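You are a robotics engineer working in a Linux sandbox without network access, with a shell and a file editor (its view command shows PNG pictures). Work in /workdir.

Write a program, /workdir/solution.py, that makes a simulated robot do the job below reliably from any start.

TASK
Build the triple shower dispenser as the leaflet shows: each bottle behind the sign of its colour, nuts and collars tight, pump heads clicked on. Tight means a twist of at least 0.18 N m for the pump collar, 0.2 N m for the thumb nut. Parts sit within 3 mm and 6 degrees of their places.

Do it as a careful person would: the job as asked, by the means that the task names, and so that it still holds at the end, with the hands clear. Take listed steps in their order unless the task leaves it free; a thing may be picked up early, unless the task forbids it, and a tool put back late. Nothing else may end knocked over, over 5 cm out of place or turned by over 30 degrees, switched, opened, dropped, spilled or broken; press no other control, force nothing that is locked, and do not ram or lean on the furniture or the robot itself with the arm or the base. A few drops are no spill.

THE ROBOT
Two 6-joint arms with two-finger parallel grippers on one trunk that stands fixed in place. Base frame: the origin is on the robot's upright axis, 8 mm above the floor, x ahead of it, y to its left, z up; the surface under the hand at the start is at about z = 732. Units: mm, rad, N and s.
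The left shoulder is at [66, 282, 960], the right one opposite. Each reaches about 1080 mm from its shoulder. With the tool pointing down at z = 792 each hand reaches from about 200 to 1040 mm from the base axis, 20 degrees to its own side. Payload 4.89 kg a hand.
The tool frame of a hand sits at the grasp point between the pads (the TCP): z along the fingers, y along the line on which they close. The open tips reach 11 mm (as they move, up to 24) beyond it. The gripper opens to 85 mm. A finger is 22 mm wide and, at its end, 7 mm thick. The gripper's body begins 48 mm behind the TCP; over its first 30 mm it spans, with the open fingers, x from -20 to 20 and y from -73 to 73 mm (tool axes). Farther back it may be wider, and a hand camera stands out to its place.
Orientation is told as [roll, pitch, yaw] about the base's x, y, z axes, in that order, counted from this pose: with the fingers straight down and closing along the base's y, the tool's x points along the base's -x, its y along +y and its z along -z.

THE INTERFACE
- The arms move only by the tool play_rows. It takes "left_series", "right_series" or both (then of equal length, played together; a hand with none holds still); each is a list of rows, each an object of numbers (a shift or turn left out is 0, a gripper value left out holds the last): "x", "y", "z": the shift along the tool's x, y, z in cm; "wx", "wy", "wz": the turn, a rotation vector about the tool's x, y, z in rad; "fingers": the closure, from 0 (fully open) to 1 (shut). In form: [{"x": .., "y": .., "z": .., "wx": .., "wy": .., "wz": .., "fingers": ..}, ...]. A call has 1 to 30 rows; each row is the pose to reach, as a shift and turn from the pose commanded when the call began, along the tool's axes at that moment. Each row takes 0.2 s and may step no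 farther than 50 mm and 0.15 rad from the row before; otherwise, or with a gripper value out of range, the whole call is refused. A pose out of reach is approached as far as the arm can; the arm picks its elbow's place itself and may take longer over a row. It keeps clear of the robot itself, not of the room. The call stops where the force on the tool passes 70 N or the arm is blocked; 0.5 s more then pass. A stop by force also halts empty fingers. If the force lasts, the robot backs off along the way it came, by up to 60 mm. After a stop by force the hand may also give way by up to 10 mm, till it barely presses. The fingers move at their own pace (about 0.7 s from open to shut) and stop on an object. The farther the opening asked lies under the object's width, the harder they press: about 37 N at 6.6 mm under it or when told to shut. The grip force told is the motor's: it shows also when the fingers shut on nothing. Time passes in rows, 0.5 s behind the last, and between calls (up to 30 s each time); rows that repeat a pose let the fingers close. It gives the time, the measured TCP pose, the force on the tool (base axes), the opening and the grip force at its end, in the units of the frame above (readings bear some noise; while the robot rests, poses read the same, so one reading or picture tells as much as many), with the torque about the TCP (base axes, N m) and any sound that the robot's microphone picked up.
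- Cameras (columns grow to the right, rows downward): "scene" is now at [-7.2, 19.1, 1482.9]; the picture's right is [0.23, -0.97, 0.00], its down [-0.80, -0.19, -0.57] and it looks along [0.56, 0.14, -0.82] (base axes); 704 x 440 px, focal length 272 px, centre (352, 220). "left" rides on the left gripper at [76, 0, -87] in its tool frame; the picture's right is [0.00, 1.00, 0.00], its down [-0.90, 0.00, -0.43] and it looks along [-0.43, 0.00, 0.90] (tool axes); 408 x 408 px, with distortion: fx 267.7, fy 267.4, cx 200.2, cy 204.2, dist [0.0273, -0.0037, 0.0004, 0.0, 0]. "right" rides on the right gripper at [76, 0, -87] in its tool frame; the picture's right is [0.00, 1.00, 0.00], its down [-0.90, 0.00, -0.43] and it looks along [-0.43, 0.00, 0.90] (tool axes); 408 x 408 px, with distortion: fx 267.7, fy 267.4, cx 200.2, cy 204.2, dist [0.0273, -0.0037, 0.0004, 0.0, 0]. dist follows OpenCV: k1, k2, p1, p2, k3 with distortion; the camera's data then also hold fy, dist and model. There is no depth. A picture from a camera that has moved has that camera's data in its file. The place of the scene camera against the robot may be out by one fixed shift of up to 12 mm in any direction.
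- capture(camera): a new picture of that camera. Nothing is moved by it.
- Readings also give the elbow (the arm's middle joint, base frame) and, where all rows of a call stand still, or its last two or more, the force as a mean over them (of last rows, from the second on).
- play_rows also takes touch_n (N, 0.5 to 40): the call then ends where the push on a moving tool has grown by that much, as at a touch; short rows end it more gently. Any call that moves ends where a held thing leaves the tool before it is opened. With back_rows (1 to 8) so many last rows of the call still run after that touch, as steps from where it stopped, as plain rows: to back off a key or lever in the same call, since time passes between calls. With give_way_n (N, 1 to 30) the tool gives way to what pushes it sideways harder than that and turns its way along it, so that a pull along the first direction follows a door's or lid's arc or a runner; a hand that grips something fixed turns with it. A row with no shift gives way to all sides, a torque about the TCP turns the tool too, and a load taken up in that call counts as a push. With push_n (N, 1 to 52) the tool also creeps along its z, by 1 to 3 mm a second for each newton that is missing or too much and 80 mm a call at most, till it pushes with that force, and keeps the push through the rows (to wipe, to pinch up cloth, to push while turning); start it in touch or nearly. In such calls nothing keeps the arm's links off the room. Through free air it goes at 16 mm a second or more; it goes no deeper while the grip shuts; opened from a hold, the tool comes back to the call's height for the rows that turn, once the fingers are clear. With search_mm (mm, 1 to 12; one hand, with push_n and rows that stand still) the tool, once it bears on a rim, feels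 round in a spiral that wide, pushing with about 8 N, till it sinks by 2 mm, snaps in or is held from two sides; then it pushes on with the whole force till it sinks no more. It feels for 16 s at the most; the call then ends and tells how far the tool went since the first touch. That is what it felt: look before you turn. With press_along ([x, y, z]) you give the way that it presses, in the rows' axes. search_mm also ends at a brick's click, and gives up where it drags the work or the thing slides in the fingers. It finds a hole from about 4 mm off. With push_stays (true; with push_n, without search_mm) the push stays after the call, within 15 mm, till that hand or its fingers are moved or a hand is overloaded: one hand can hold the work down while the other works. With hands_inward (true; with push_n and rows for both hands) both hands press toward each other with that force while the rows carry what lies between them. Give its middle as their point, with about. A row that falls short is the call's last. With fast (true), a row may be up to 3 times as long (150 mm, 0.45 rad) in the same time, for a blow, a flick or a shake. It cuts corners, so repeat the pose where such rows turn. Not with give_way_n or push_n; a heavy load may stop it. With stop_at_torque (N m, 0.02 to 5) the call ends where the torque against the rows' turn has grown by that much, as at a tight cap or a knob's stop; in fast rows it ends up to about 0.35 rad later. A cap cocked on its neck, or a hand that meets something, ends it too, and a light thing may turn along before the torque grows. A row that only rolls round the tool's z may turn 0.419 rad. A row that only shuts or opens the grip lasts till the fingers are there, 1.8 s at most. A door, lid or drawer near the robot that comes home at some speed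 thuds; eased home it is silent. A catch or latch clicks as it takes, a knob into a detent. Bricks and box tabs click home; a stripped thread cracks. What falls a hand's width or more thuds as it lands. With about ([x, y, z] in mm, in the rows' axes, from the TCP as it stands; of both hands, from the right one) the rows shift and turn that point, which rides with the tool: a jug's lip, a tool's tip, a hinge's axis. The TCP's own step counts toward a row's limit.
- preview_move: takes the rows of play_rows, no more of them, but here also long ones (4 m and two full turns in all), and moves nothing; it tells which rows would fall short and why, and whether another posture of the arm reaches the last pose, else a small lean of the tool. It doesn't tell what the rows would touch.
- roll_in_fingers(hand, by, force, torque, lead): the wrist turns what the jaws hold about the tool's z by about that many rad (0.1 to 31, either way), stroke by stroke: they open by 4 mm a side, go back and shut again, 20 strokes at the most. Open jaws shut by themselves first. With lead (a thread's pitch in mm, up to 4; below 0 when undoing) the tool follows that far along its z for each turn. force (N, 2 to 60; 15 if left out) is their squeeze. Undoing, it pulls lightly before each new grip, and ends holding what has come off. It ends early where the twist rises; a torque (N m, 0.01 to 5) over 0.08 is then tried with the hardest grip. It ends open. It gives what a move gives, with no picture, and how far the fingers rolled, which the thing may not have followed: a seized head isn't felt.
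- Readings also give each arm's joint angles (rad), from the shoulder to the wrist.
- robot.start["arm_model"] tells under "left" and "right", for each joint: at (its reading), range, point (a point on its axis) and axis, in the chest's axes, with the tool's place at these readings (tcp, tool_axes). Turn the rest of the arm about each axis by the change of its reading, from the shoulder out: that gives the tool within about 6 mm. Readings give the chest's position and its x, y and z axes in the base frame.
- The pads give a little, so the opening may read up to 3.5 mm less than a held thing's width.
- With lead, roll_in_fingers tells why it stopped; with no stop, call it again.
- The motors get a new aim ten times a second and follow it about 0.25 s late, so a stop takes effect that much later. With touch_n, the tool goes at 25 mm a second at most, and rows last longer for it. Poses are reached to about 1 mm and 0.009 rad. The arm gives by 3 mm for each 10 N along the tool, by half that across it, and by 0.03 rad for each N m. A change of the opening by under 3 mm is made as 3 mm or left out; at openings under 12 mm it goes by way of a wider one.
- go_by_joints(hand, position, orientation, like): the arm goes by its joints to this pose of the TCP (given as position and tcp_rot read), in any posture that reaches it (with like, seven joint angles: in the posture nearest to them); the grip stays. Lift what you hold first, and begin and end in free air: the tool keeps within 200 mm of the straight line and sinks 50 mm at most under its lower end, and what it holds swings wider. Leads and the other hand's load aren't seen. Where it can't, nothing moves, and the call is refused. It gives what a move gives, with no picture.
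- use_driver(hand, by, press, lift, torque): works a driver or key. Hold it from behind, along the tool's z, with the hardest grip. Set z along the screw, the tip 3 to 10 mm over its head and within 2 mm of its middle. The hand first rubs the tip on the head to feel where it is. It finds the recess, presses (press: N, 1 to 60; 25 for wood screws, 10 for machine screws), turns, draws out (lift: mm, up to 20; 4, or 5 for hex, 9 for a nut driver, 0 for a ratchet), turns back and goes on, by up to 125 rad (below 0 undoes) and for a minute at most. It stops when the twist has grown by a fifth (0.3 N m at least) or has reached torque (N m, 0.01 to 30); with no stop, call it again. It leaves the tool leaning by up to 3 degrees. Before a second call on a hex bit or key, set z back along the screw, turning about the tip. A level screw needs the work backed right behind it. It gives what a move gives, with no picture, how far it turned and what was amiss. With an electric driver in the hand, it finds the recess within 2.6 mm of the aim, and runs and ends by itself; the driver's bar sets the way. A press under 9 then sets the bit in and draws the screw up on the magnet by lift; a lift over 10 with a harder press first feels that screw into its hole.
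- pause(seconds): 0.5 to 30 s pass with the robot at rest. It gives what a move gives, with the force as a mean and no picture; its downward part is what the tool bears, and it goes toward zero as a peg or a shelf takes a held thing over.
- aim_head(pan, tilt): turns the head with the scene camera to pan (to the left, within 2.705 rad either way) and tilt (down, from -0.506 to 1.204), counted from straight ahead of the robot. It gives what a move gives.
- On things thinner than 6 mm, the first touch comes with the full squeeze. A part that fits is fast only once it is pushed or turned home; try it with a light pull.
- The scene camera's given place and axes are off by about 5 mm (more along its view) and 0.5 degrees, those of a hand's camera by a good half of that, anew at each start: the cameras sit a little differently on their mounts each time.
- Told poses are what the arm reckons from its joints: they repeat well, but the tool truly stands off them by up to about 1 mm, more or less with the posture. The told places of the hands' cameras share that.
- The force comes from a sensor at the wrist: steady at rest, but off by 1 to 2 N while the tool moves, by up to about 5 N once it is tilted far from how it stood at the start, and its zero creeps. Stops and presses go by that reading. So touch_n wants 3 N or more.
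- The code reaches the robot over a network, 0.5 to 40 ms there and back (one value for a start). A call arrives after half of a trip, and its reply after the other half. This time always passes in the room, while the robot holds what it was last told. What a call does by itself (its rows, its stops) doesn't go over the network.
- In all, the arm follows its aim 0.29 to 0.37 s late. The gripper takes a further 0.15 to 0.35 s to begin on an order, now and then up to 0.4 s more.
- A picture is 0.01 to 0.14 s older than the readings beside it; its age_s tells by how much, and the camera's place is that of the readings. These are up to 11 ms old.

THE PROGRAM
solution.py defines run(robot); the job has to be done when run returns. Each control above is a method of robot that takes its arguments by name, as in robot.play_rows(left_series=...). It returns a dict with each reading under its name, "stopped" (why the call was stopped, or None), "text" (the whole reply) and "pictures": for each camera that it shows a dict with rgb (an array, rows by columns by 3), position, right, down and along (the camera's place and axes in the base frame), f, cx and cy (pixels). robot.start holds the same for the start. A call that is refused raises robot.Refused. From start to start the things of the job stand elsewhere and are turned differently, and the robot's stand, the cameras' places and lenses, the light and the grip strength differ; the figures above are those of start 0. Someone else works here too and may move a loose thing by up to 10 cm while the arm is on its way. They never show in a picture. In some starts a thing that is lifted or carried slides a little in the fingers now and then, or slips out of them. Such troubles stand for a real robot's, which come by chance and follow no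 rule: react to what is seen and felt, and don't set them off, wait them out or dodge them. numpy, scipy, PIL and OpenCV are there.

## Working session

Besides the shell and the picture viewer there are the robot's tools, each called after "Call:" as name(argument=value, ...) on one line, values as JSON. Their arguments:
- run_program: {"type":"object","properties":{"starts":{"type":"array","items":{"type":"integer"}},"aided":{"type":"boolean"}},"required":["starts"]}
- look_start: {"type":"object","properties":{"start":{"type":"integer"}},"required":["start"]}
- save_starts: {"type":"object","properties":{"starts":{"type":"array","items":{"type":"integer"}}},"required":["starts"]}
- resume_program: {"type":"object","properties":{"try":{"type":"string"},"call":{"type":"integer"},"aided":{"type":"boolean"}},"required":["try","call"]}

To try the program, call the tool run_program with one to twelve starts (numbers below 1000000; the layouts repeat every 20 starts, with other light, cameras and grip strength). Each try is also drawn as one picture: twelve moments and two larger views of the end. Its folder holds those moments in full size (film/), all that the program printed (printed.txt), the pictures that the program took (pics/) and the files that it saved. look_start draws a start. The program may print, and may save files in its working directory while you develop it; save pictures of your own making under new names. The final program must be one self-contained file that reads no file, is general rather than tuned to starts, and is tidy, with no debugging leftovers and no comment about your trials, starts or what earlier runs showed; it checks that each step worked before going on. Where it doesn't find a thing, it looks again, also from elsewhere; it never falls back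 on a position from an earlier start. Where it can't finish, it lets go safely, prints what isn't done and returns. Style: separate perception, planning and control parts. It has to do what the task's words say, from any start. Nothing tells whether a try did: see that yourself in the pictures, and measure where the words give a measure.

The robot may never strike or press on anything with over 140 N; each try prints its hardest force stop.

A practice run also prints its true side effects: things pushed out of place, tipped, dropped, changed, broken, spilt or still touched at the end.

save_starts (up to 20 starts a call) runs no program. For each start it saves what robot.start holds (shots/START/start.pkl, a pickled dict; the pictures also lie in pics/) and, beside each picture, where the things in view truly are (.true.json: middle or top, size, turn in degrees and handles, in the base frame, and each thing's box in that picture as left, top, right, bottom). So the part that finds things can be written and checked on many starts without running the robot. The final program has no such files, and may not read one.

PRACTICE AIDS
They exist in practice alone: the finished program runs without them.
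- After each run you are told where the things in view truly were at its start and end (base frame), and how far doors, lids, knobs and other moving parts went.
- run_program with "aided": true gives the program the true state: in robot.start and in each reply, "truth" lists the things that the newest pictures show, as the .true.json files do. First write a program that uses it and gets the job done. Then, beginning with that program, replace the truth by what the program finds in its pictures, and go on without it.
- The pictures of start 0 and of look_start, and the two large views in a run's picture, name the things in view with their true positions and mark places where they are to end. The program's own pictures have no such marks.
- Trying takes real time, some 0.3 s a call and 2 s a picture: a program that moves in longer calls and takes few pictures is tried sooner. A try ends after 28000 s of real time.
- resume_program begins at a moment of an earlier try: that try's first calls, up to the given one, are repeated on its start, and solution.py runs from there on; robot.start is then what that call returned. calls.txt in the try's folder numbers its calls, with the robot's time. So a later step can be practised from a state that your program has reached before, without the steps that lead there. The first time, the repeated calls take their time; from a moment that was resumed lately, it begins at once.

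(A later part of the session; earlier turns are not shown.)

View /workdir/tmp/m.png

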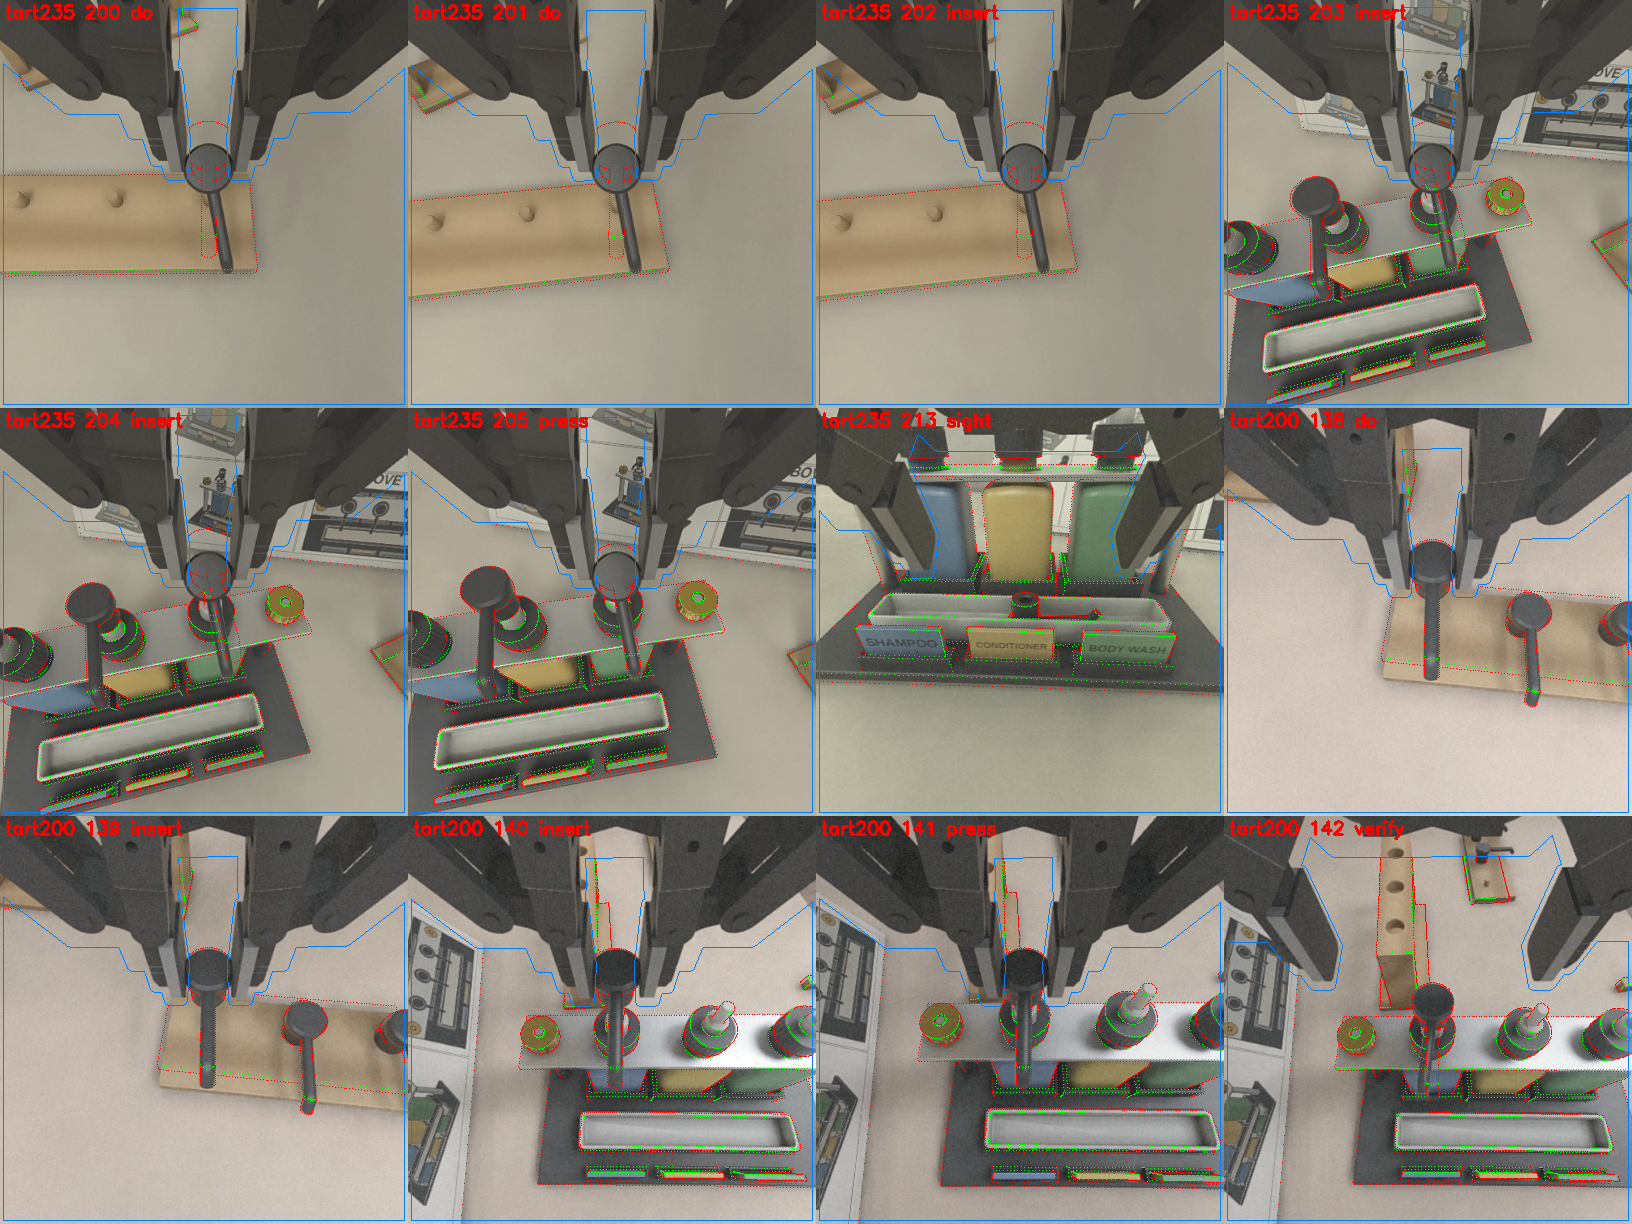

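```bash
cd /workdir && wc -l src/*.py && cat src/80_job.py
```

```text
   184 src/10_geometry.py
   194 src/20_models.py
   210 src/30_vision.py
   170 src/40_search.py
   218 src/45_find.py
   103 src/50_reach.py
   445 src/60_plan.py
   125 src/70_arm.py
   493 src/80_job.py
  2142 total
# =============================================================================
# CONTROL: the job
# =============================================================================
SEEN, SURE = 0.55, 0.72
ATTEMPTS = 12
GUARD = 15.0
# The pushes (N) that are tried on a gripped pump head, each with whether it is twisted meanwhile.
PUSHES = ((12, False), (20, False), (28, False), (24, True), (28, True), (32, True), (38, False), (46, False))


class Builder:
    def __init__(self, robot):
        self.refused = robot.Refused
        self.arms = [Arm(robot, side) for side in SIDES]
        self.scene, self.source, self.clicked, self.tight_pegs = None, None, set(), False
        self.surveys, self.looks = itertools.count(), itertools.count()

    # ---- moving

    def partner(self, arm):
        return self.arms[arm is self.arms[0]]

    def scene_for(self, arm):
        other = self.partner(arm)
        return self.scene if other.parked else self.scene.with_arm(other.reach, other.aim, other.opening)

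    def travel(self, arm, tool):
        if self.scene:
            path = plan_path(self.scene_for(arm), arm.reach, arm.aim, tool, arm.opening, arm.load)
        else:
            top = raised(arm.aim, np.clip(tool[2, 3] - arm.aim[2, 3], 0, 2 * arm.reach.room(arm.aim)))
            path = arm.reach.sweep(arm.aim, top) + arm.reach.sweep(top, tool)
        if path is None:
            raise Trouble(f"there is no free way for the {arm.side} arm")
        lowest = arm.load.at(tool @ arm.hold) if arm.load else hand(tool, arm.opening)
        slow = final_descent(self.scene, path, lowest.heights[0]) if self.scene else len(path)
        if not (arm.play(path[:slow]) and arm.play(path[slow:], touch_n=GUARD)):
            raise Trouble(f"the {arm.side} arm was stopped: {arm.stopped}")
        arm.rest()
        if length(difference(arm.tool, tool)[0]) > 3:
            arm.line(tool)
        if length(difference(arm.tool, tool)[0]) > 5:
            raise Trouble(f"the {arm.side} arm fell short")

    def park(self, arm):
        if not arm.parked:
            self.travel(arm, parking_pose(arm.side))

    def go(self, arm, tool):
        self.park(self.partner(arm))
        self.travel(arm, tool)

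    # ---- looking

    def look_from(self, arm, tools):
        views = []
        for tool in tools:
            self.go(arm, tool)
            views.append(arm.look())
        return views

    def look_at(self, arm, thing, yaws, tilt=0.45, farther=0.0):
        target = np.r_[thing.pivot[:2], max(thing.pivot[2], thing.heights[1] - 30)]
        distance = 170 + 0.8 * thing.shape.radius + farther
        tools = [plan_view(self.scene, arm.reach, target, distance, yaw, tilt) for yaw in yaws]
        return self.look_from(arm, [tool for tool in tools if tool is not None])

    def look_around(self, thing):
        """Views of a thing from three sides, which change from one call to the next."""
        arm = min(self.arms, key=lambda arm: length(thing.pivot - arm.reach.base))
        yaws = bearing(thing.pivot - arm.reach.base) + np.array([-1.5, 1.5, 0]) + 0.4 * np.sin(2 * next(self.looks))
        return self.look_at(arm, thing, yaws, farther=50) or sum(self.survey(), [])

    def survey(self):
        attempt = next(self.surveys)
        return [self.look_from(arm, survey_poses(arm.side, attempt)) for arm in self.arms]

    def explore(self):
        """Finds the stand, calibrates the cameras on it, and finds the rest of the kit."""
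        for arm in self.arms:
            arm.line(raised(arm.aim, max(1130 - arm.aim[2, 3], 0)), 40.0)
            arm.fingers(FULL_OPENING)
        for _ in range(3):
            left, right = self.survey()
            views, pads = left + right, [Pads(left), Pads(right)]
            for pair in pads:
                pair.rough_mount()
            for view in views:
                view.mask_gripper()
            stand = find_stand(views, pads)
            if stand:
                break
        else:
            raise Trouble("the stand was not found")
        close = [self.look_from(arm, calibration_poses(arm.reach, stand)) for arm in self.arms[::-1]]
        calibrate(stand, views + close[0] + close[1], [Pads(left + close[1]), Pads(right + close[0])],
                  (5, 4, 3, 3, 2, 2, 1.5, 1.5))
        self.scene = Scene(find_kit(stand, find_leaflet(stand, views + close[0] + close[1]), views))

    def track_stand(self, views, guesses=()):
        """Measures the stand anew, with all that is fitted to it."""
        def tried(frame, freedom, reaches):
            scene.move_stand(frame)
            score = fit(scene.stand, views, freedom, scene.things, reaches, riders=scene.fitted.values())
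            return score, scene.stand.frame

        scene, before = self.scene, self.scene.stand.frame
        places = [tried(before, NEARBY, reaches) for reaches in (FINE, WIDE[2:])]
        score, frame = ranked(places + [tried(guess, ON_TABLE, MEDIUM) for guess in guesses])[0]
        scene.move_stand(frame if score > SEEN - 0.1 else before)
        if score <= SEEN - 0.1:
            raise Trouble("the stand is not where it was")

    def locate_stand(self):
        """Measures a stand that may have been shifted; it is searched for if it is far off."""
        try:
            self.track_stand(self.look_around(self.scene.stand))
        except Trouble:
            chart = Chart(sum(self.survey(), []), self.scene.level, *TABLE_AREA, 4.0)
            self.track_stand(chart.views, [frame @ turn(2, angle) for _, frame in chart.candidates(self.scene.stand, 3)
                                           for angle in ACROSS])

    def chart_around(self, thing):
        place = thing.at(raised(thing.frame, self.scene.level - thing.heights[0]))
        return Chart(self.look_around(place), self.scene.level, place.pivot[:2] - 180, place.pivot[:2] + 180, 2.0)

    def locate_board(self, head):
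        chart, scene = self.chart_around(head), self.scene
        scene.things = [thing for thing in scene.things if thing.kind != "board"]
        scene.things += find_kind("board", None, 1, chart, scene.things)
        if not scene.all("board"):
            raise Trouble("the peg board was not found")
        return scene.all("board")[0]

    def charts(self, part, last_seen):
        """Charts on which to search for a part, the likeliest first, each with whether to try tumbled attitudes."""
        scene, fixture = self.scene, SEATS.get(part.kind, [None])[0]
        if last_seen:
            yield from itertools.product([self.chart_around(part)], (False, True))
        for thing in scene.all(fixture):
            yield self.chart_around(thing), False
        chart = Chart(sum(self.survey(), []), scene.level, *TABLE_AREA, 3.0)
        if fixture:
            scene.things = [thing for thing in scene.things if thing.kind != fixture]
            scene.things += [thing for _, thing in search(Thing(fixture, np.eye(4), part.scale), chart, scene.things)]
        yield from itertools.product([chart], (False, True))

    def find(self, step, doubtful):
        """The part for a step. It is searched for if its place is unknown or in doubt."""
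        scene = self.scene
        parts = sorted(scene.loose(step.kind, step.colour), key=lambda part: part is not doubtful)
        if parts and parts[0] is not doubtful and parts[0].frame[2, 2] > 0.99:
            return parts[0]
        part = parts[0] if parts else Thing(step.kind, step.goals(scene)[0], scene.stand.scale, step.colour)
        scene.things, found = scene.besides(part), []
        for chart, tumbled in self.charts(part, bool(parts)):
            results = search(part, chart, scene.things, 2, [part.frame, *step.likely_frames(scene)], tumbled)
            found = ranked(found + [(score - 0.04 * tumbled - 0.03 * scene.tries_near(thing), thing)
                                    for score, thing in results if score > SEEN and (
                                        chart.cell < 3 or all(thing.gap(other) > 0 for _, other in found))])
            if found and found[0][0] > SURE:
                break
        if not found:
            raise Trouble(f"the {part} was not found")
        scene.things.append(found[0][1])
        return found[0][1]

    # ---- picking

    def plan(self, part, step):
        if part.kind == "sign" and part.frame[0, 1] < -0.5:
            part.frame = part.frame @ turn(2, PI)
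        if part.kind == "bar" and part.frame[2, 2] < 0:
            part.frame = part.place(z=BAR_TOP) @ turn(0, PI)
        if SYMMETRY[part.kind] == ANY_TURN:
            part.frame = part.frame @ turn(2, bearing(part.frame[2]))
        move = plan_route(self.scene, self.arms, part, step)
        if move is None or (step in self.clicked and not move.final):
            raise Trouble(f"no grasp takes the {part} to its place")
        return move

    def sight(self, part, move):
        """Measures a part from the side and from over its grasp, where the hand then stands."""
        arm, expected = move.arm, part.at(part.frame)
        grasp = part.frame @ move.grasp.frame
        yaw, roll = lean_and_yaw(grasp)[1], arm.reach.posture(grasp)[1]
        views = self.look_at(arm, part, [yaw - np.copysign(PI / 2, roll)])
        hover = grasp @ shift(z=-HOVER)
        wide = plan_opening(self.scene, arm.reach, hover, move.grasp.opening)
        arm.fingers(move.grasp.opening if wide is None else FULL_OPENING)
        views += self.look_from(arm, [hover if wide is None else wide])
        others = self.scene.besides(part)
        fit(expected, views, ON_TABLE, others)
        seen = settle(expected, views, others, self.scene.level)[1]
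        if likeness(seen, views[-1:], others) < SEEN - 0.1 or likeness(seen, views, others) < SEEN:
            raise Trouble(f"the {part} is not where it was")
        move, spin = difference(part.frame, seen.frame)
        part.frame = seen.frame
        if length(move) > 5 or length(spin) > 0.2:
            raise Trouble(f"the {part} lies otherwise than it seemed")

    def grip(self, arm, part, grasp):
        tool = part.frame @ grasp.frame
        arm.fingers(grasp.opening)
        if not (arm.line(tool @ shift(z=-HOVER), touch_n=GUARD) and arm.line(tool, 4.0, touch_n=5)):
            raise Trouble(f"the fingers met something on the way to the {part}")
        if part.heights[1] < self.scene.level + 7 and arm.feel(-8 * UP, 3):
            arm.line(raised(arm.aim, 1.5))
        miss = inverse(arm.tool) @ tool
        arm.fingers(0)
        if not max(grasp.width - 4, 0.4) < arm.opening < grasp.width + 3:
            raise Trouble(f"the fingers did not close on the {part}")
        arm.load, arm.width, arm.clicked = part, arm.opening, False
        arm.hold = shift(miss[0, 3], 0, miss[2, 3]) @ turn(1, miss[0, 2]) @ inverse(grasp.frame)

    def lift(self, arm, height, force):
        part, start = arm.load, arm.aim
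        if not arm.line(raised(start, height), 5.0, touch_n=force):
            arm.load = None
            arm.line(start)
            raise Trouble(f"the {part} does not come free")

    def twist_off(self, arm):
        """Draws a head off its peg by twisting it to and fro; it rises only while it yields."""
        twist, height, at_rest = plan_twist(self.scene_for(arm), arm, arm.load), 0.0, arm.force[2]
        for _ in range(30):
            heights = np.linspace(height, height + (at_rest - arm.force[2] < 5), len(twist))
            if height >= PEG_HEIGHT or not arm.play(list(map(raised, twist, heights))):
                return
            height = heights[-1]

    def free_from_peg(self, arm, board):
        """Where there is room for it, the other hand holds the board down while a gripped head is twisted off."""
        helper = self.partner(arm)
        tool = plan_hold_down(self.scene_for(helper), helper, board, arm.load)
        if tool is None:
            return
        self.scene.tried_grips.append(tool)
        helper.fingers(0)
        self.travel(helper, tool @ shift(z=-SIDE_STEP))
        try:
            if not (helper.line(raised(tool, 4), touch_n=6) and helper.feel(-9 * UP)):
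                raise Trouble("the fingers missed the peg board")
            helper.push_down(15, push_stays=True)
            self.twist_off(arm)
        finally:
            helper.line(raised(helper.aim, 4))
            helper.line(tool @ shift(z=-SIDE_STEP), touch_n=GUARD)
            self.park(helper)
            helper.fingers(FULL_OPENING)

    def check_off_peg(self, arm):
        """Turns a lifted head a little, to see whether the peg board hangs on it."""
        before = arm.look()
        arm.line(raised(arm.aim, 10) @ turn(2, np.copysign(0.1, arm.reach.posture(arm.aim)[1])))
        if share_carried(arm.load, before, arm.look()) > 0.45:
            self.tight_pegs = True
            raise Trouble("the head sticks on its peg")

    def pick(self, part, move):
        """Grips a part and lifts it. Once a head has stuck on its peg, the heads are freed with both hands."""
        arm, pegged = move.arm, self.scene.on_board(part)
        board = self.locate_board(part) if pegged and self.tight_pegs else None
        self.sight(part, move)
        self.grip(arm, part, move.grasp)
        self.source = part.frame, move.lift
        if board:
            self.free_from_peg(arm, board)
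        self.lift(arm, move.lift, min(8 + 2 * len(self.scene.tried_grips), 14))
        if pegged:
            self.check_off_peg(arm)

    def check_hold(self, arm, view, caution=1.0):
        frame = find_slide(arm.load, view, caution)
        if frame is not None:
            arm.load.frame, arm.hold = frame, inverse(arm.tool) @ frame

    # ---- placing

    def carry(self, arm, frame):
        self.go(arm, frame @ inverse(arm.hold))

    def lower(self, arm, goal, entry):
        """Takes the load down to where it touches."""
        arm.line(raised(goal, entry + 4) @ inverse(arm.hold))
        arm.feel(-UP * (entry + 8))

    def withdraw(self, arm):
        """Lets go, and backs off far enough to open the fingers wide."""
        arm.fingers(max(arm.opening, arm.width + PLAY))
        arm.line(arm.aim @ shift(z=-HOVER), touch_n=GUARD)
        wide = plan_opening(self.scene, arm.reach, arm.aim, arm.opening)
        arm.line(raised(arm.aim, HOVER) if wide is None else wide, touch_n=GUARD)
        arm.fingers(FULL_OPENING)

    def set_down(self, arm, goal, entry):
        part = arm.load
        self.carry(arm, raised(goal, entry + 15))
        self.check_hold(arm, arm.look())
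        self.lower(arm, goal, entry)
        self.withdraw(arm)
        part.frame = goal

    def insert(self, arm, step, goal):
        """Brings the load over its place, measures both once more and lowers it, feeling for the way in if need be."""
        part = arm.load
        entry = step.entry * part.scale
        deep_enough = step.landing * part.scale + 2.2 if step.landing else min(0.55 * entry, 8)
        self.check_hold(arm, arm.look())
        self.carry(arm, raised(goal, entry + 15))
        for caution in (1.0, 0.5, 0.0):
            view = arm.look()
            self.check_hold(arm, view, caution)
            self.track_stand([view])
            goal = step.goal_near(self.scene, goal)
            self.lower(arm, goal, entry)
            if part.position[2] - goal[2, 3] >= deep_enough:
                arm.push_down(8, search_mm=3)
            if part.position[2] - goal[2, 3] < deep_enough:
                return
            arm.line(raised(arm.aim, goal[2, 3] + entry + 15 - part.position[2]))
        raise Trouble(f"the {part} does not go in")

    def screw(self, arm, step, part):
        """Turns a nut or a collar down till it is tight."""
        torque, lead = THREADS[step.kind]
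        seat = step.goal_near(self.scene, part.frame)
        seated = (seat @ inverse(arm.hold))[2, 3]
        for _ in range(8):
            stop = arm.roll(31, lead * part.scale, torque)
            if "torque asked for" in stop:
                part.frame = seat
                return
            arm.line(tool_pose((*seat[:2, 3], max(arm.aim[2, 3], seated + 1)), lean_and_yaw(arm.aim)[1]))
        raise Trouble(f"the {part} does not get tight")

    def press(self, arm, step, head):
        """Sets a pump head straight and pushes it on till it clicks. One that sticks is twisted under the push."""
        seat = step.goals(self.scene)[0]
        self.check_hold(arm, arm.look())
        arm.line(raised(seat, head.position[2] - seat[2, 3]) @ inverse(arm.hold))
        arm.load, head.frame = None, seat
        for force, twisting in PUSHES:
            if step not in self.clicked:
                arm.push_down(force, plan_twist(self.scene, arm, head) if twisting else None)
                self.note_click(arm, step)
        if step not in self.clicked:
            self.press_on_top(arm, step, head)

    def press_on_top(self, arm, step, head):
        """The shut fingers press harder than a grip can."""
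        self.withdraw(arm)
        home = plan_press(self.scene, arm, head)
        self.go(arm, raised(home, HOVER))
        arm.fingers(0)
        arm.line(raised(home, step.entry + 3))
        arm.feel(-UP * (step.entry + 4))
        for force in (12, 25, 40, 52):
            if step not in self.clicked and arm.tool[2, 3] > home[2, 3] - 4:
                arm.push_down(force)
                self.note_click(arm, step)
        arm.line(raised(arm.aim, 10))
        if step not in self.clicked:
            raise Trouble("the head did not click")

    def note_click(self, arm, step):
        if arm.clicked:
            self.clicked.add(step)

    def verify(self, arm, step, part):
        """Looks at a fitted part from two sides to see that it sits at its place."""
        yaw, roll = lean_and_yaw(arm.aim)[1], arm.reach.posture(arm.aim)[1]
        views = [arm.look()] + self.look_at(arm, part, [yaw - np.copysign(PI / 2, roll)], 0.6)
        self.track_stand(views)
        others = self.scene.besides(part)
        part.frame = step.goal_near(self.scene, part.frame)
        fit(part, views, (4, 4, 0, 0, 0, 0.1), others)
        score, seen = settle(part, views, others, self.scene.level)
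        part.frame = step.goal_turned_like(self.scene, seen.frame) if step in self.clicked else seen.frame
        if score < SEEN or not step.holds(self.scene, part):
            raise Trouble(f"the {part} does not sit right")

    # ---- the steps

    def pull_stand(self):
        """Slides the empty stand a little nearer if one of its posts is out of reach."""
        stand, move = self.scene.stand, plan_pull(self.scene, self.arms)
        if move:
            arm, tool = move.arm, stand.frame @ move.grasp.frame
            self.scene.tried_grips.append(tool)
            self.go(arm, tool @ shift(z=-HOVER))
            self.grip(arm, stand, move.grasp)
            arm.load = None
            arm.line(move.goal @ move.grasp.frame, 2.0, touch_n=25)
            self.withdraw(arm)
            stand.frame = move.goal
            self.locate_stand()
        return True

    def fit_part(self, step, part):
        """Takes a part to its place, or one move nearer; tells whether it is fitted."""
        at_place = step.holds(self.scene, part, fastened=False) or step in self.clicked
        if at_place and not step.landing:
            return True
        move = self.plan(part, step)
        self.scene.tried_grips.append(part.frame @ move.grasp.frame)
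        if at_place and move.final:
            self.sight(part, move)
            self.grip(move.arm, part, move.grasp)
        else:
            self.pick(part, move)
            if not move.final:
                self.set_down(move.arm, move.goal, move.descent)
                return False
            self.insert(move.arm, step, move.goal)
            self.note_click(move.arm, step)
            if step.kind == "head" and move.grasp.frame[2, 2] > -0.8:
                self.withdraw(move.arm)
                return False
        if step.kind in THREADS:
            self.screw(move.arm, step, part)
        elif step.kind == "head":
            self.press(move.arm, step, part)
        self.withdraw(move.arm)
        self.verify(move.arm, step, part)
        return True

    def recover(self):
        """Puts back what is held, and takes the hands out of the work."""
        for arm in self.arms:
            if arm.load:
                self.set_down(arm, *self.source)
            elif arm.opening < FULL_OPENING - 2:
                arm.width = max(arm.opening, arm.width)
                self.withdraw(arm)

    def persist(self, name, attempt):
        """Repeats an attempt till it is done. After trouble the hands are freed and the stand is measured anew."""
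        troubled, self.scene.tried_grips = False, []
        for _ in range(ATTEMPTS):
            try:
                if troubled:
                    self.recover()
                    self.locate_stand()
                    troubled = False
                if attempt():
                    return
            except (Trouble, self.refused) as trouble:
                troubled = True
                print(f"{name}: {trouble}")
        raise Trouble(f"the {name} could not be put in place")

    def do(self, step, part=None):
        def attempt():
            nonlocal part
            part = part if step in self.clicked else self.find(step, part)
            return self.fit_part(step, part)

        self.persist(step, attempt)
        self.scene.fitted[step] = part

    def inspect(self):
        """Looks once more at the parts that nothing locks in, and puts back any that has been knocked out."""
        scene = self.scene
        loose = [step for step in scene.fitted if step.kind in ("tray", "sign")]
        arm = min(self.arms, key=lambda arm: length(scene.stand.position - arm.reach.base))
        from_the_front = bearing(scene.stand.frame[:3, 1]) + np.array([-0.5, 0.5])
        views = self.look_at(arm, scene.fitted[loose[0]], from_the_front, 0.6)
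        self.track_stand(views)
        for step in loose:
            part = scene.fitted[step]
            if settle(part, views, scene.besides(part), scene.level)[0] < SEEN - 0.15:
                self.do(step, scene.fitted.pop(step))


def run(robot):
    builder, steps = Builder(robot), leaflet_steps()
    try:
        builder.explore()
        builder.persist("stand", builder.pull_stand)
        while steps:
            builder.do(steps[0])
            steps.pop(0)
        builder.inspect()
        print("The dispenser is built.")
    except Exception as trouble:  # whatever ends the work, the hands still have to let go
        print(f"Stopped: {trouble}. Not done: {', '.join(map(str, steps)) or 'the last check'}.")
    try:
        builder.recover()
        for arm in builder.arms:
            builder.park(arm)
    except (Trouble, robot.Refused) as trouble:
        print(f"The hands are not parked, as {trouble}.")
```

```bash
cd /workdir && cat src/45_find.py
```

```text
# =============================================================================
# PERCEPTION: finding the things
# =============================================================================
TABLE_GUESS = 738.0
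TABLE_AREA = (200, -650), (1200, 800)
KIT = ([("rack", None, 1), ("holder", None, 1), ("bar", None, 1)] + [("bottle", colour, 1) for colour in COLOUR_ORDER]
       + [("tray", None, 1), ("collar", None, 3), ("nut", None, 2), ("head", None, 3), ("board", None, 1),
          ("insert", None, 3)])


def find_stand(views, pads):
    """Finds the stand and calibrates the cameras on it; None where it is not seen."""
    chart = Chart(views, TABLE_GUESS, (250, -450), (1100, 550), 4.0)
    places = [(score, Thing("stand", frame, scale)) for scale in np.arange(0.92, 1.09, 0.04)
              for score, frame in chart.candidates(Thing("stand", shift(z=TABLE_GUESS), scale), 1)]
    calibrations = [pair.view.calibration for pair in pads]
    rough, results = [dict(vars(calibration)) for calibration in calibrations], []

    def restore(states):
        for calibration, state in zip(calibrations, states):
            vars(calibration).update(state)

    for (_, guess), angle in itertools.product(ranked(places)[:2], (0, PI)):
        restore(rough)
        stand = guess.at(guess.frame @ turn(2, angle))
        calibrate(stand, views, pads, (8, 6, 4, 3, 2))
        results.append((agreement(stand, views), stand, [dict(vars(calibration)) for calibration in calibrations]))
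    _, stand, states = ranked(results + [(0.55, None, rough)])[0]
    restore(states)
    return stand


def find_leaflet(stand, views):
    """The leaflet leans behind the stand, where the pictures show the most print on white."""
    def print_on_white(view):
        light, patch = np.log(cv2.GaussianBlur(view.rgb.mean(2), (0, 0), 0.8) + 10), np.ones((9, 9), np.uint8)
        ink = cv2.morphologyEx(light, cv2.MORPH_BLACKHAT, patch) > 0.1
        paper = cv2.dilate(view.paints["pale"], patch) / 255
        return ((ramp(cv2.blur(ink * paper * view.clear, (21, 21)), 0, 0.1) - 0.5) * view.clear).astype(np.float32)

    def print_cover(places):
        x, y, yaw, scale = places.T[..., None]
        flat = (sheet[:, 0] + 1j * sheet[:, 1]) * scale * np.exp(1j * yaw) + x + 1j * y
        points = np.stack([flat.real, flat.imag, stand.position[2] + sheet[:, 2] * scale], -1)
        values = np.array([sample(image, view.project(points)[0]) for view, image in zip(views, prints)])
        return (values.sum(0) / ((values != 0).sum(0) + 0.3) * scale ** 2).mean(1)

    def best_near(place, spans, counts):
        places = place + list(itertools.product(*map(np.linspace, np.negative(spans), spans, counts)))
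        return places[print_cover(places).argmax()]

    prints = [print_on_white(view) for view in views]
    sheet = np.array([(across, up, up) for across in np.linspace(-1, 1, 16) for up in np.linspace(0, 1, 10)])
    sheet, found = sheet * SHAPES["leaflet"].corners.max(0), []
    for yaw in np.linspace(-0.3, 0.3, 5) - PI / 2:
        rough = best_near(np.r_[stand.position[:2] + (270, 0), yaw, 0.98], (210, 400, 0, 0), (15, 17, 1, 1))
        for scale in (0.9, 0.96, 1.02):
            place = best_near(np.r_[rough[:3], scale], (30, 40, 0.05, 0), (7, 7, 3, 1))
            leaflet = Thing("leaflet", shift(*place[:2], stand.position[2]) @ turn(2, place[2]), scale)
            on_edges = fit(leaflet, views, ON_TABLE, [stand], WIDE)
            place[:3] = *leaflet.position[:2], bearing(leaflet.frame[:3, 0])
            found.append((on_edges + 2 * print_cover(place[None])[0], leaflet))
    return ranked(found)[0][1]


def ranked(scored):
    return sorted(scored, key=lambda item: -item[0])


def nearest_views(thing, views):
    pivot = thing.pivot
    return sorted(views, key=lambda view: length(view.eye - pivot) - 300 * view.sees(view.project(pivot)[0]))[:4]


def plausibility(thing, others, level):
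    """Less than 1 where a thing would be sunk in the table, or would hover or lean with nothing to bear it."""
    def rests_so(frame, down, rise):
        slanted = abs(down[2]) < 0.99 and thing.kind != "sign"
        return -frame[2, :3] @ down > (0.99 if slanted else 0.998) and abs(height - rise) < 2.5

    height = thing.heights[0] - level
    at_rest = any(rests_so(frame, unit(np.array(down)), rise)
                  for down, rise in RESTS.get(thing.kind, [(-UP, 0)]) for frame in alike(thing.kind, thing.frame))
    return (height > -2.5) * (1.0 if at_rest or any(thing.gap(other) < 4 for other in others) else 0.85)


def settle(thing, views, others, level):
    """Polishes a fit, with a shift, another height or a tilt where that suits better. Gives likeness and thing."""
    def tried(frame, freedom, reaches, doubt):
        trial = thing.at(frame)
        fit(trial, views, freedom, others, reaches)
        return (likeness(trial, views, others) - doubt) * plausibility(trial, others, level), trial

    best = likeness(thing, views, others) * plausibility(thing, others, level), thing
    if SYMMETRY.get(thing.kind, 2) == 2:
        for direction in unit(np.cross(UP, thing.frame[:3, 0])), thing.frame[:3, 0]:
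            best = ranked([best] + [tried(nudged(best[1].frame, direction * way), ON_TABLE, (3, 2, 2), 0.002)
                                    for way in (-9, -6, -3, 3, 6, 9)])[0]
    if thing.kind in ("nut", "collar"):
        flipped = nudged(thing.frame, spin=PI * thing.frame[:3, 0], about=thing.pivot)
        best = ranked([best, tried(flipped, ON_TABLE, MEDIUM, 0.02 * thing.frame[2, 2])])[0]
    if thing.kind in RESTS:
        for freedom, doubt in ((UPRIGHT, 0.004), (ANY_WAY, 0.04)):
            trials = [tried(best[1].frame, freedom, reaches, doubt) for reaches in (FINE, MEDIUM, WIDE)]
            best = ranked([best, *trials])[0]
    if thing.kind == "sign" and best[1].frame[2, 2] < 0.9:
        right_way_up(best[1], views)
    return best


def find_slide(load, view, caution):
    """The frame of a held part where it has turned, sunk, swung or shifted between the pads; else None."""
    def tried(slide):
        twist, sink, swing, aside = slide * (0.07, 2.5, 0.06, 2.0)
        move = sink * down + aside * axes[:, 0]
        trial = load.at(nudged(load.frame @ turn(2, twist), move, swing * axes[:, 1], pinch))
        score = fit(trial, [view], (0.2, 0.2, 0.2, 0.003, 0.008, 0.02), (), (3, 2), axes)
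        return score - caution * (slide != 0) @ (0.04, 0.05, 0.07, 0.08) - 0.008 * abs(slide).sum(), slide, trial.frame

    axes, pinch = view.tool[:3, :3], apply(view.tool, (tip_depth(view.opening) - 5) * UP)
    down = axes[2, 1] * axes[:, 1] - UP
    best = tried(np.zeros(4))
    for way, steps in 2 * list(zip(np.eye(4), (range(-6, 7), range(-1, 4), range(-4, 5), range(-2, 3)))):
        if best[0] < 1 - 0.12 * caution:
            best = ranked([tried(best[1] * (1 - way) + step * way) for step in steps])[0]
    return best[2] if best[1].any() else None


def share_carried(load, before, after):
    """The share of the edges, off the hand and its load, that have stayed put in the picture while the hand moved."""
    def slopes(view):
        return np.dstack(np.gradient(cv2.GaussianBlur(view.tones, (0, 0), 1.5), axis=(0, 1)))

    outline = cv2.convexHull(after.project(load.to_base(load.shape.corners))[0].round().astype(np.int32))
    clear = cv2.erode(cv2.fillConvexPoly(after.clear.copy(), outline, 0), np.ones((17, 17), np.uint8))
    first, second = slopes(before)[clear > 0], slopes(after)[clear > 0]
    edges = length(first) > 5
    return (length(second - first) < 0.5 * length(first))[edges].sum() / (edges.sum() + 500)


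def right_way_up(sign, views):
    """Turns the model of a fallen sign so that the print lies in its upper half."""
    lighter = 0.0
    for view in views:
        facing = unit(sign.to_local(view.eye))[1]
        bands = [[(x, 2 * np.sign(facing), 14 + way * z) for x in range(-19, 20) for z in (2.5, 3.7, 4.9)]
                 for way in (1, -1)]
        pixels = view.project(sign.to_base(bands))[0]
        shown = (view.painted(sign.paint, pixels) > 0.3).all(0)
        upper, lower = np.log(sample(view.rgb, pixels).mean(2) + 3)
        lighter += facing ** 2 * shown @ np.clip(upper - lower, -0.3, 0.3)
    if lighter > 0:
        sign.frame = sign.place(z=28) @ turn(1, PI)


def tumbled_rests(kind):
    """Attitudes and heights in which a part may have come to lie on or against other things."""
    turns = np.arange(0, 2 * PI / SYMMETRY[kind], PI / 4)
    downs = [(np.sin(tilt) * np.cos(angle), np.sin(tilt) * np.sin(angle), -np.cos(tilt))
             for tilt in np.arange(1, 8) * PI / 8 for angle in turns]
    return list(itertools.product([-UP, UP] + downs, (0, 10, 20, 33, 100)))


def stands_free(thing, others, overlap=2.5):
    """Whether a thing neither cuts into the others nor is only a picture on the leaflet."""
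    def clashes(other):
        if other.kind == "leaflet" and (abs(other.to_local(thing.pivot) - (0, 300, 0)) < (220, 300, 300)).all():
            return True
        return {thing.kind, other.kind} not in NESTED and thing.gap(other) <= -overlap

    return not any(map(clashes, others))


def search(wanted, chart, others, count=1, guesses=(), tumbled=False):
    """The likeliest things of the wanted kind on a chart that are none of the others, each with its likeness."""
    def same(thing, other):
        return length(thing.pivot - other.pivot) < 2 and abs(thing.frame[2, 2] - other.frame[2, 2]) < 0.01

    fixture, seats = SEATS.get(wanted.kind, (None, ()))
    frames = list(guesses) + [other.place(*seat) for other in others if other.kind == fixture for seat in seats]
    for index, (down, height) in enumerate(RESTS.get(wanted.kind, [(-UP, 0)])):
        places = chart.candidates(wanted.resting(down, chart.level + height * wanted.scale), count + 12)
        frames += [frame for _, frame in places if stands_free(wanted.at(frame), others)][:count + 2 * (index == 0)]
    if tumbled:
        places = ranked([place for down, height in tumbled_rests(wanted.kind)
                         for place in chart.candidates(wanted.resting(down, chart.level + height * wanted.scale), 5)])
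        frames += itertools.islice((frame for _, frame in places if stands_free(wanted.at(frame), others, 6.0)), 40)
    rough = []
    for thing in map(wanted.at, frames):
        views = nearest_views(thing, chart.views)
        fit(thing, views, ANY_WAY if tumbled else ON_TABLE, others, WIDE[2:] if tumbled else (6, 4, 3, 2))
        if stands_free(thing, others, 4.0) and not any(same(thing, other) for _, other, _ in rough):
            rough.append((likeness(thing, views, others) + 0.02 * thing.frame[2, 2], thing, views))
    found = []
    settled = [settle(thing, views, others, chart.level) for _, thing, views in ranked(rough)[:2 * count + 1]]
    for score, thing in ranked([(score + 0.02 * (thing.frame[2, 2] - 1), thing) for score, thing in settled]):
        if len(found) < count and stands_free(thing, others + [other for _, other in found]):
            found.append((score, thing))
    return found


def find_kind(kind, colour, count, chart, others):
    """The things of one kind on a chart. They have the size of the others, but for the peg board."""
    found = [result for scale in ((0.88, 0.94, 1.0) if kind == "board" else (others[0].scale,))
             for result in search(Thing(kind, np.eye(4), scale, colour), chart, others, count)]
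    return [thing for score, thing in ranked(found)[:count] if score > 0.3]


def find_kit(stand, leaflet, views):
    """All that the views show on the table."""
    things = [stand, leaflet]
    chart = Chart(views, stand.position[2], *TABLE_AREA, 3.0)
    for kind, colour, count in KIT:
        things += find_kind(kind, colour, count, chart, things)
    bars = [thing for thing in things if thing.kind == "bar" and thing.position[2] > chart.level + 8]
    return things + [Thing("trestle", bar.place(z=-15.6), stand.scale) for bar in bars]
```

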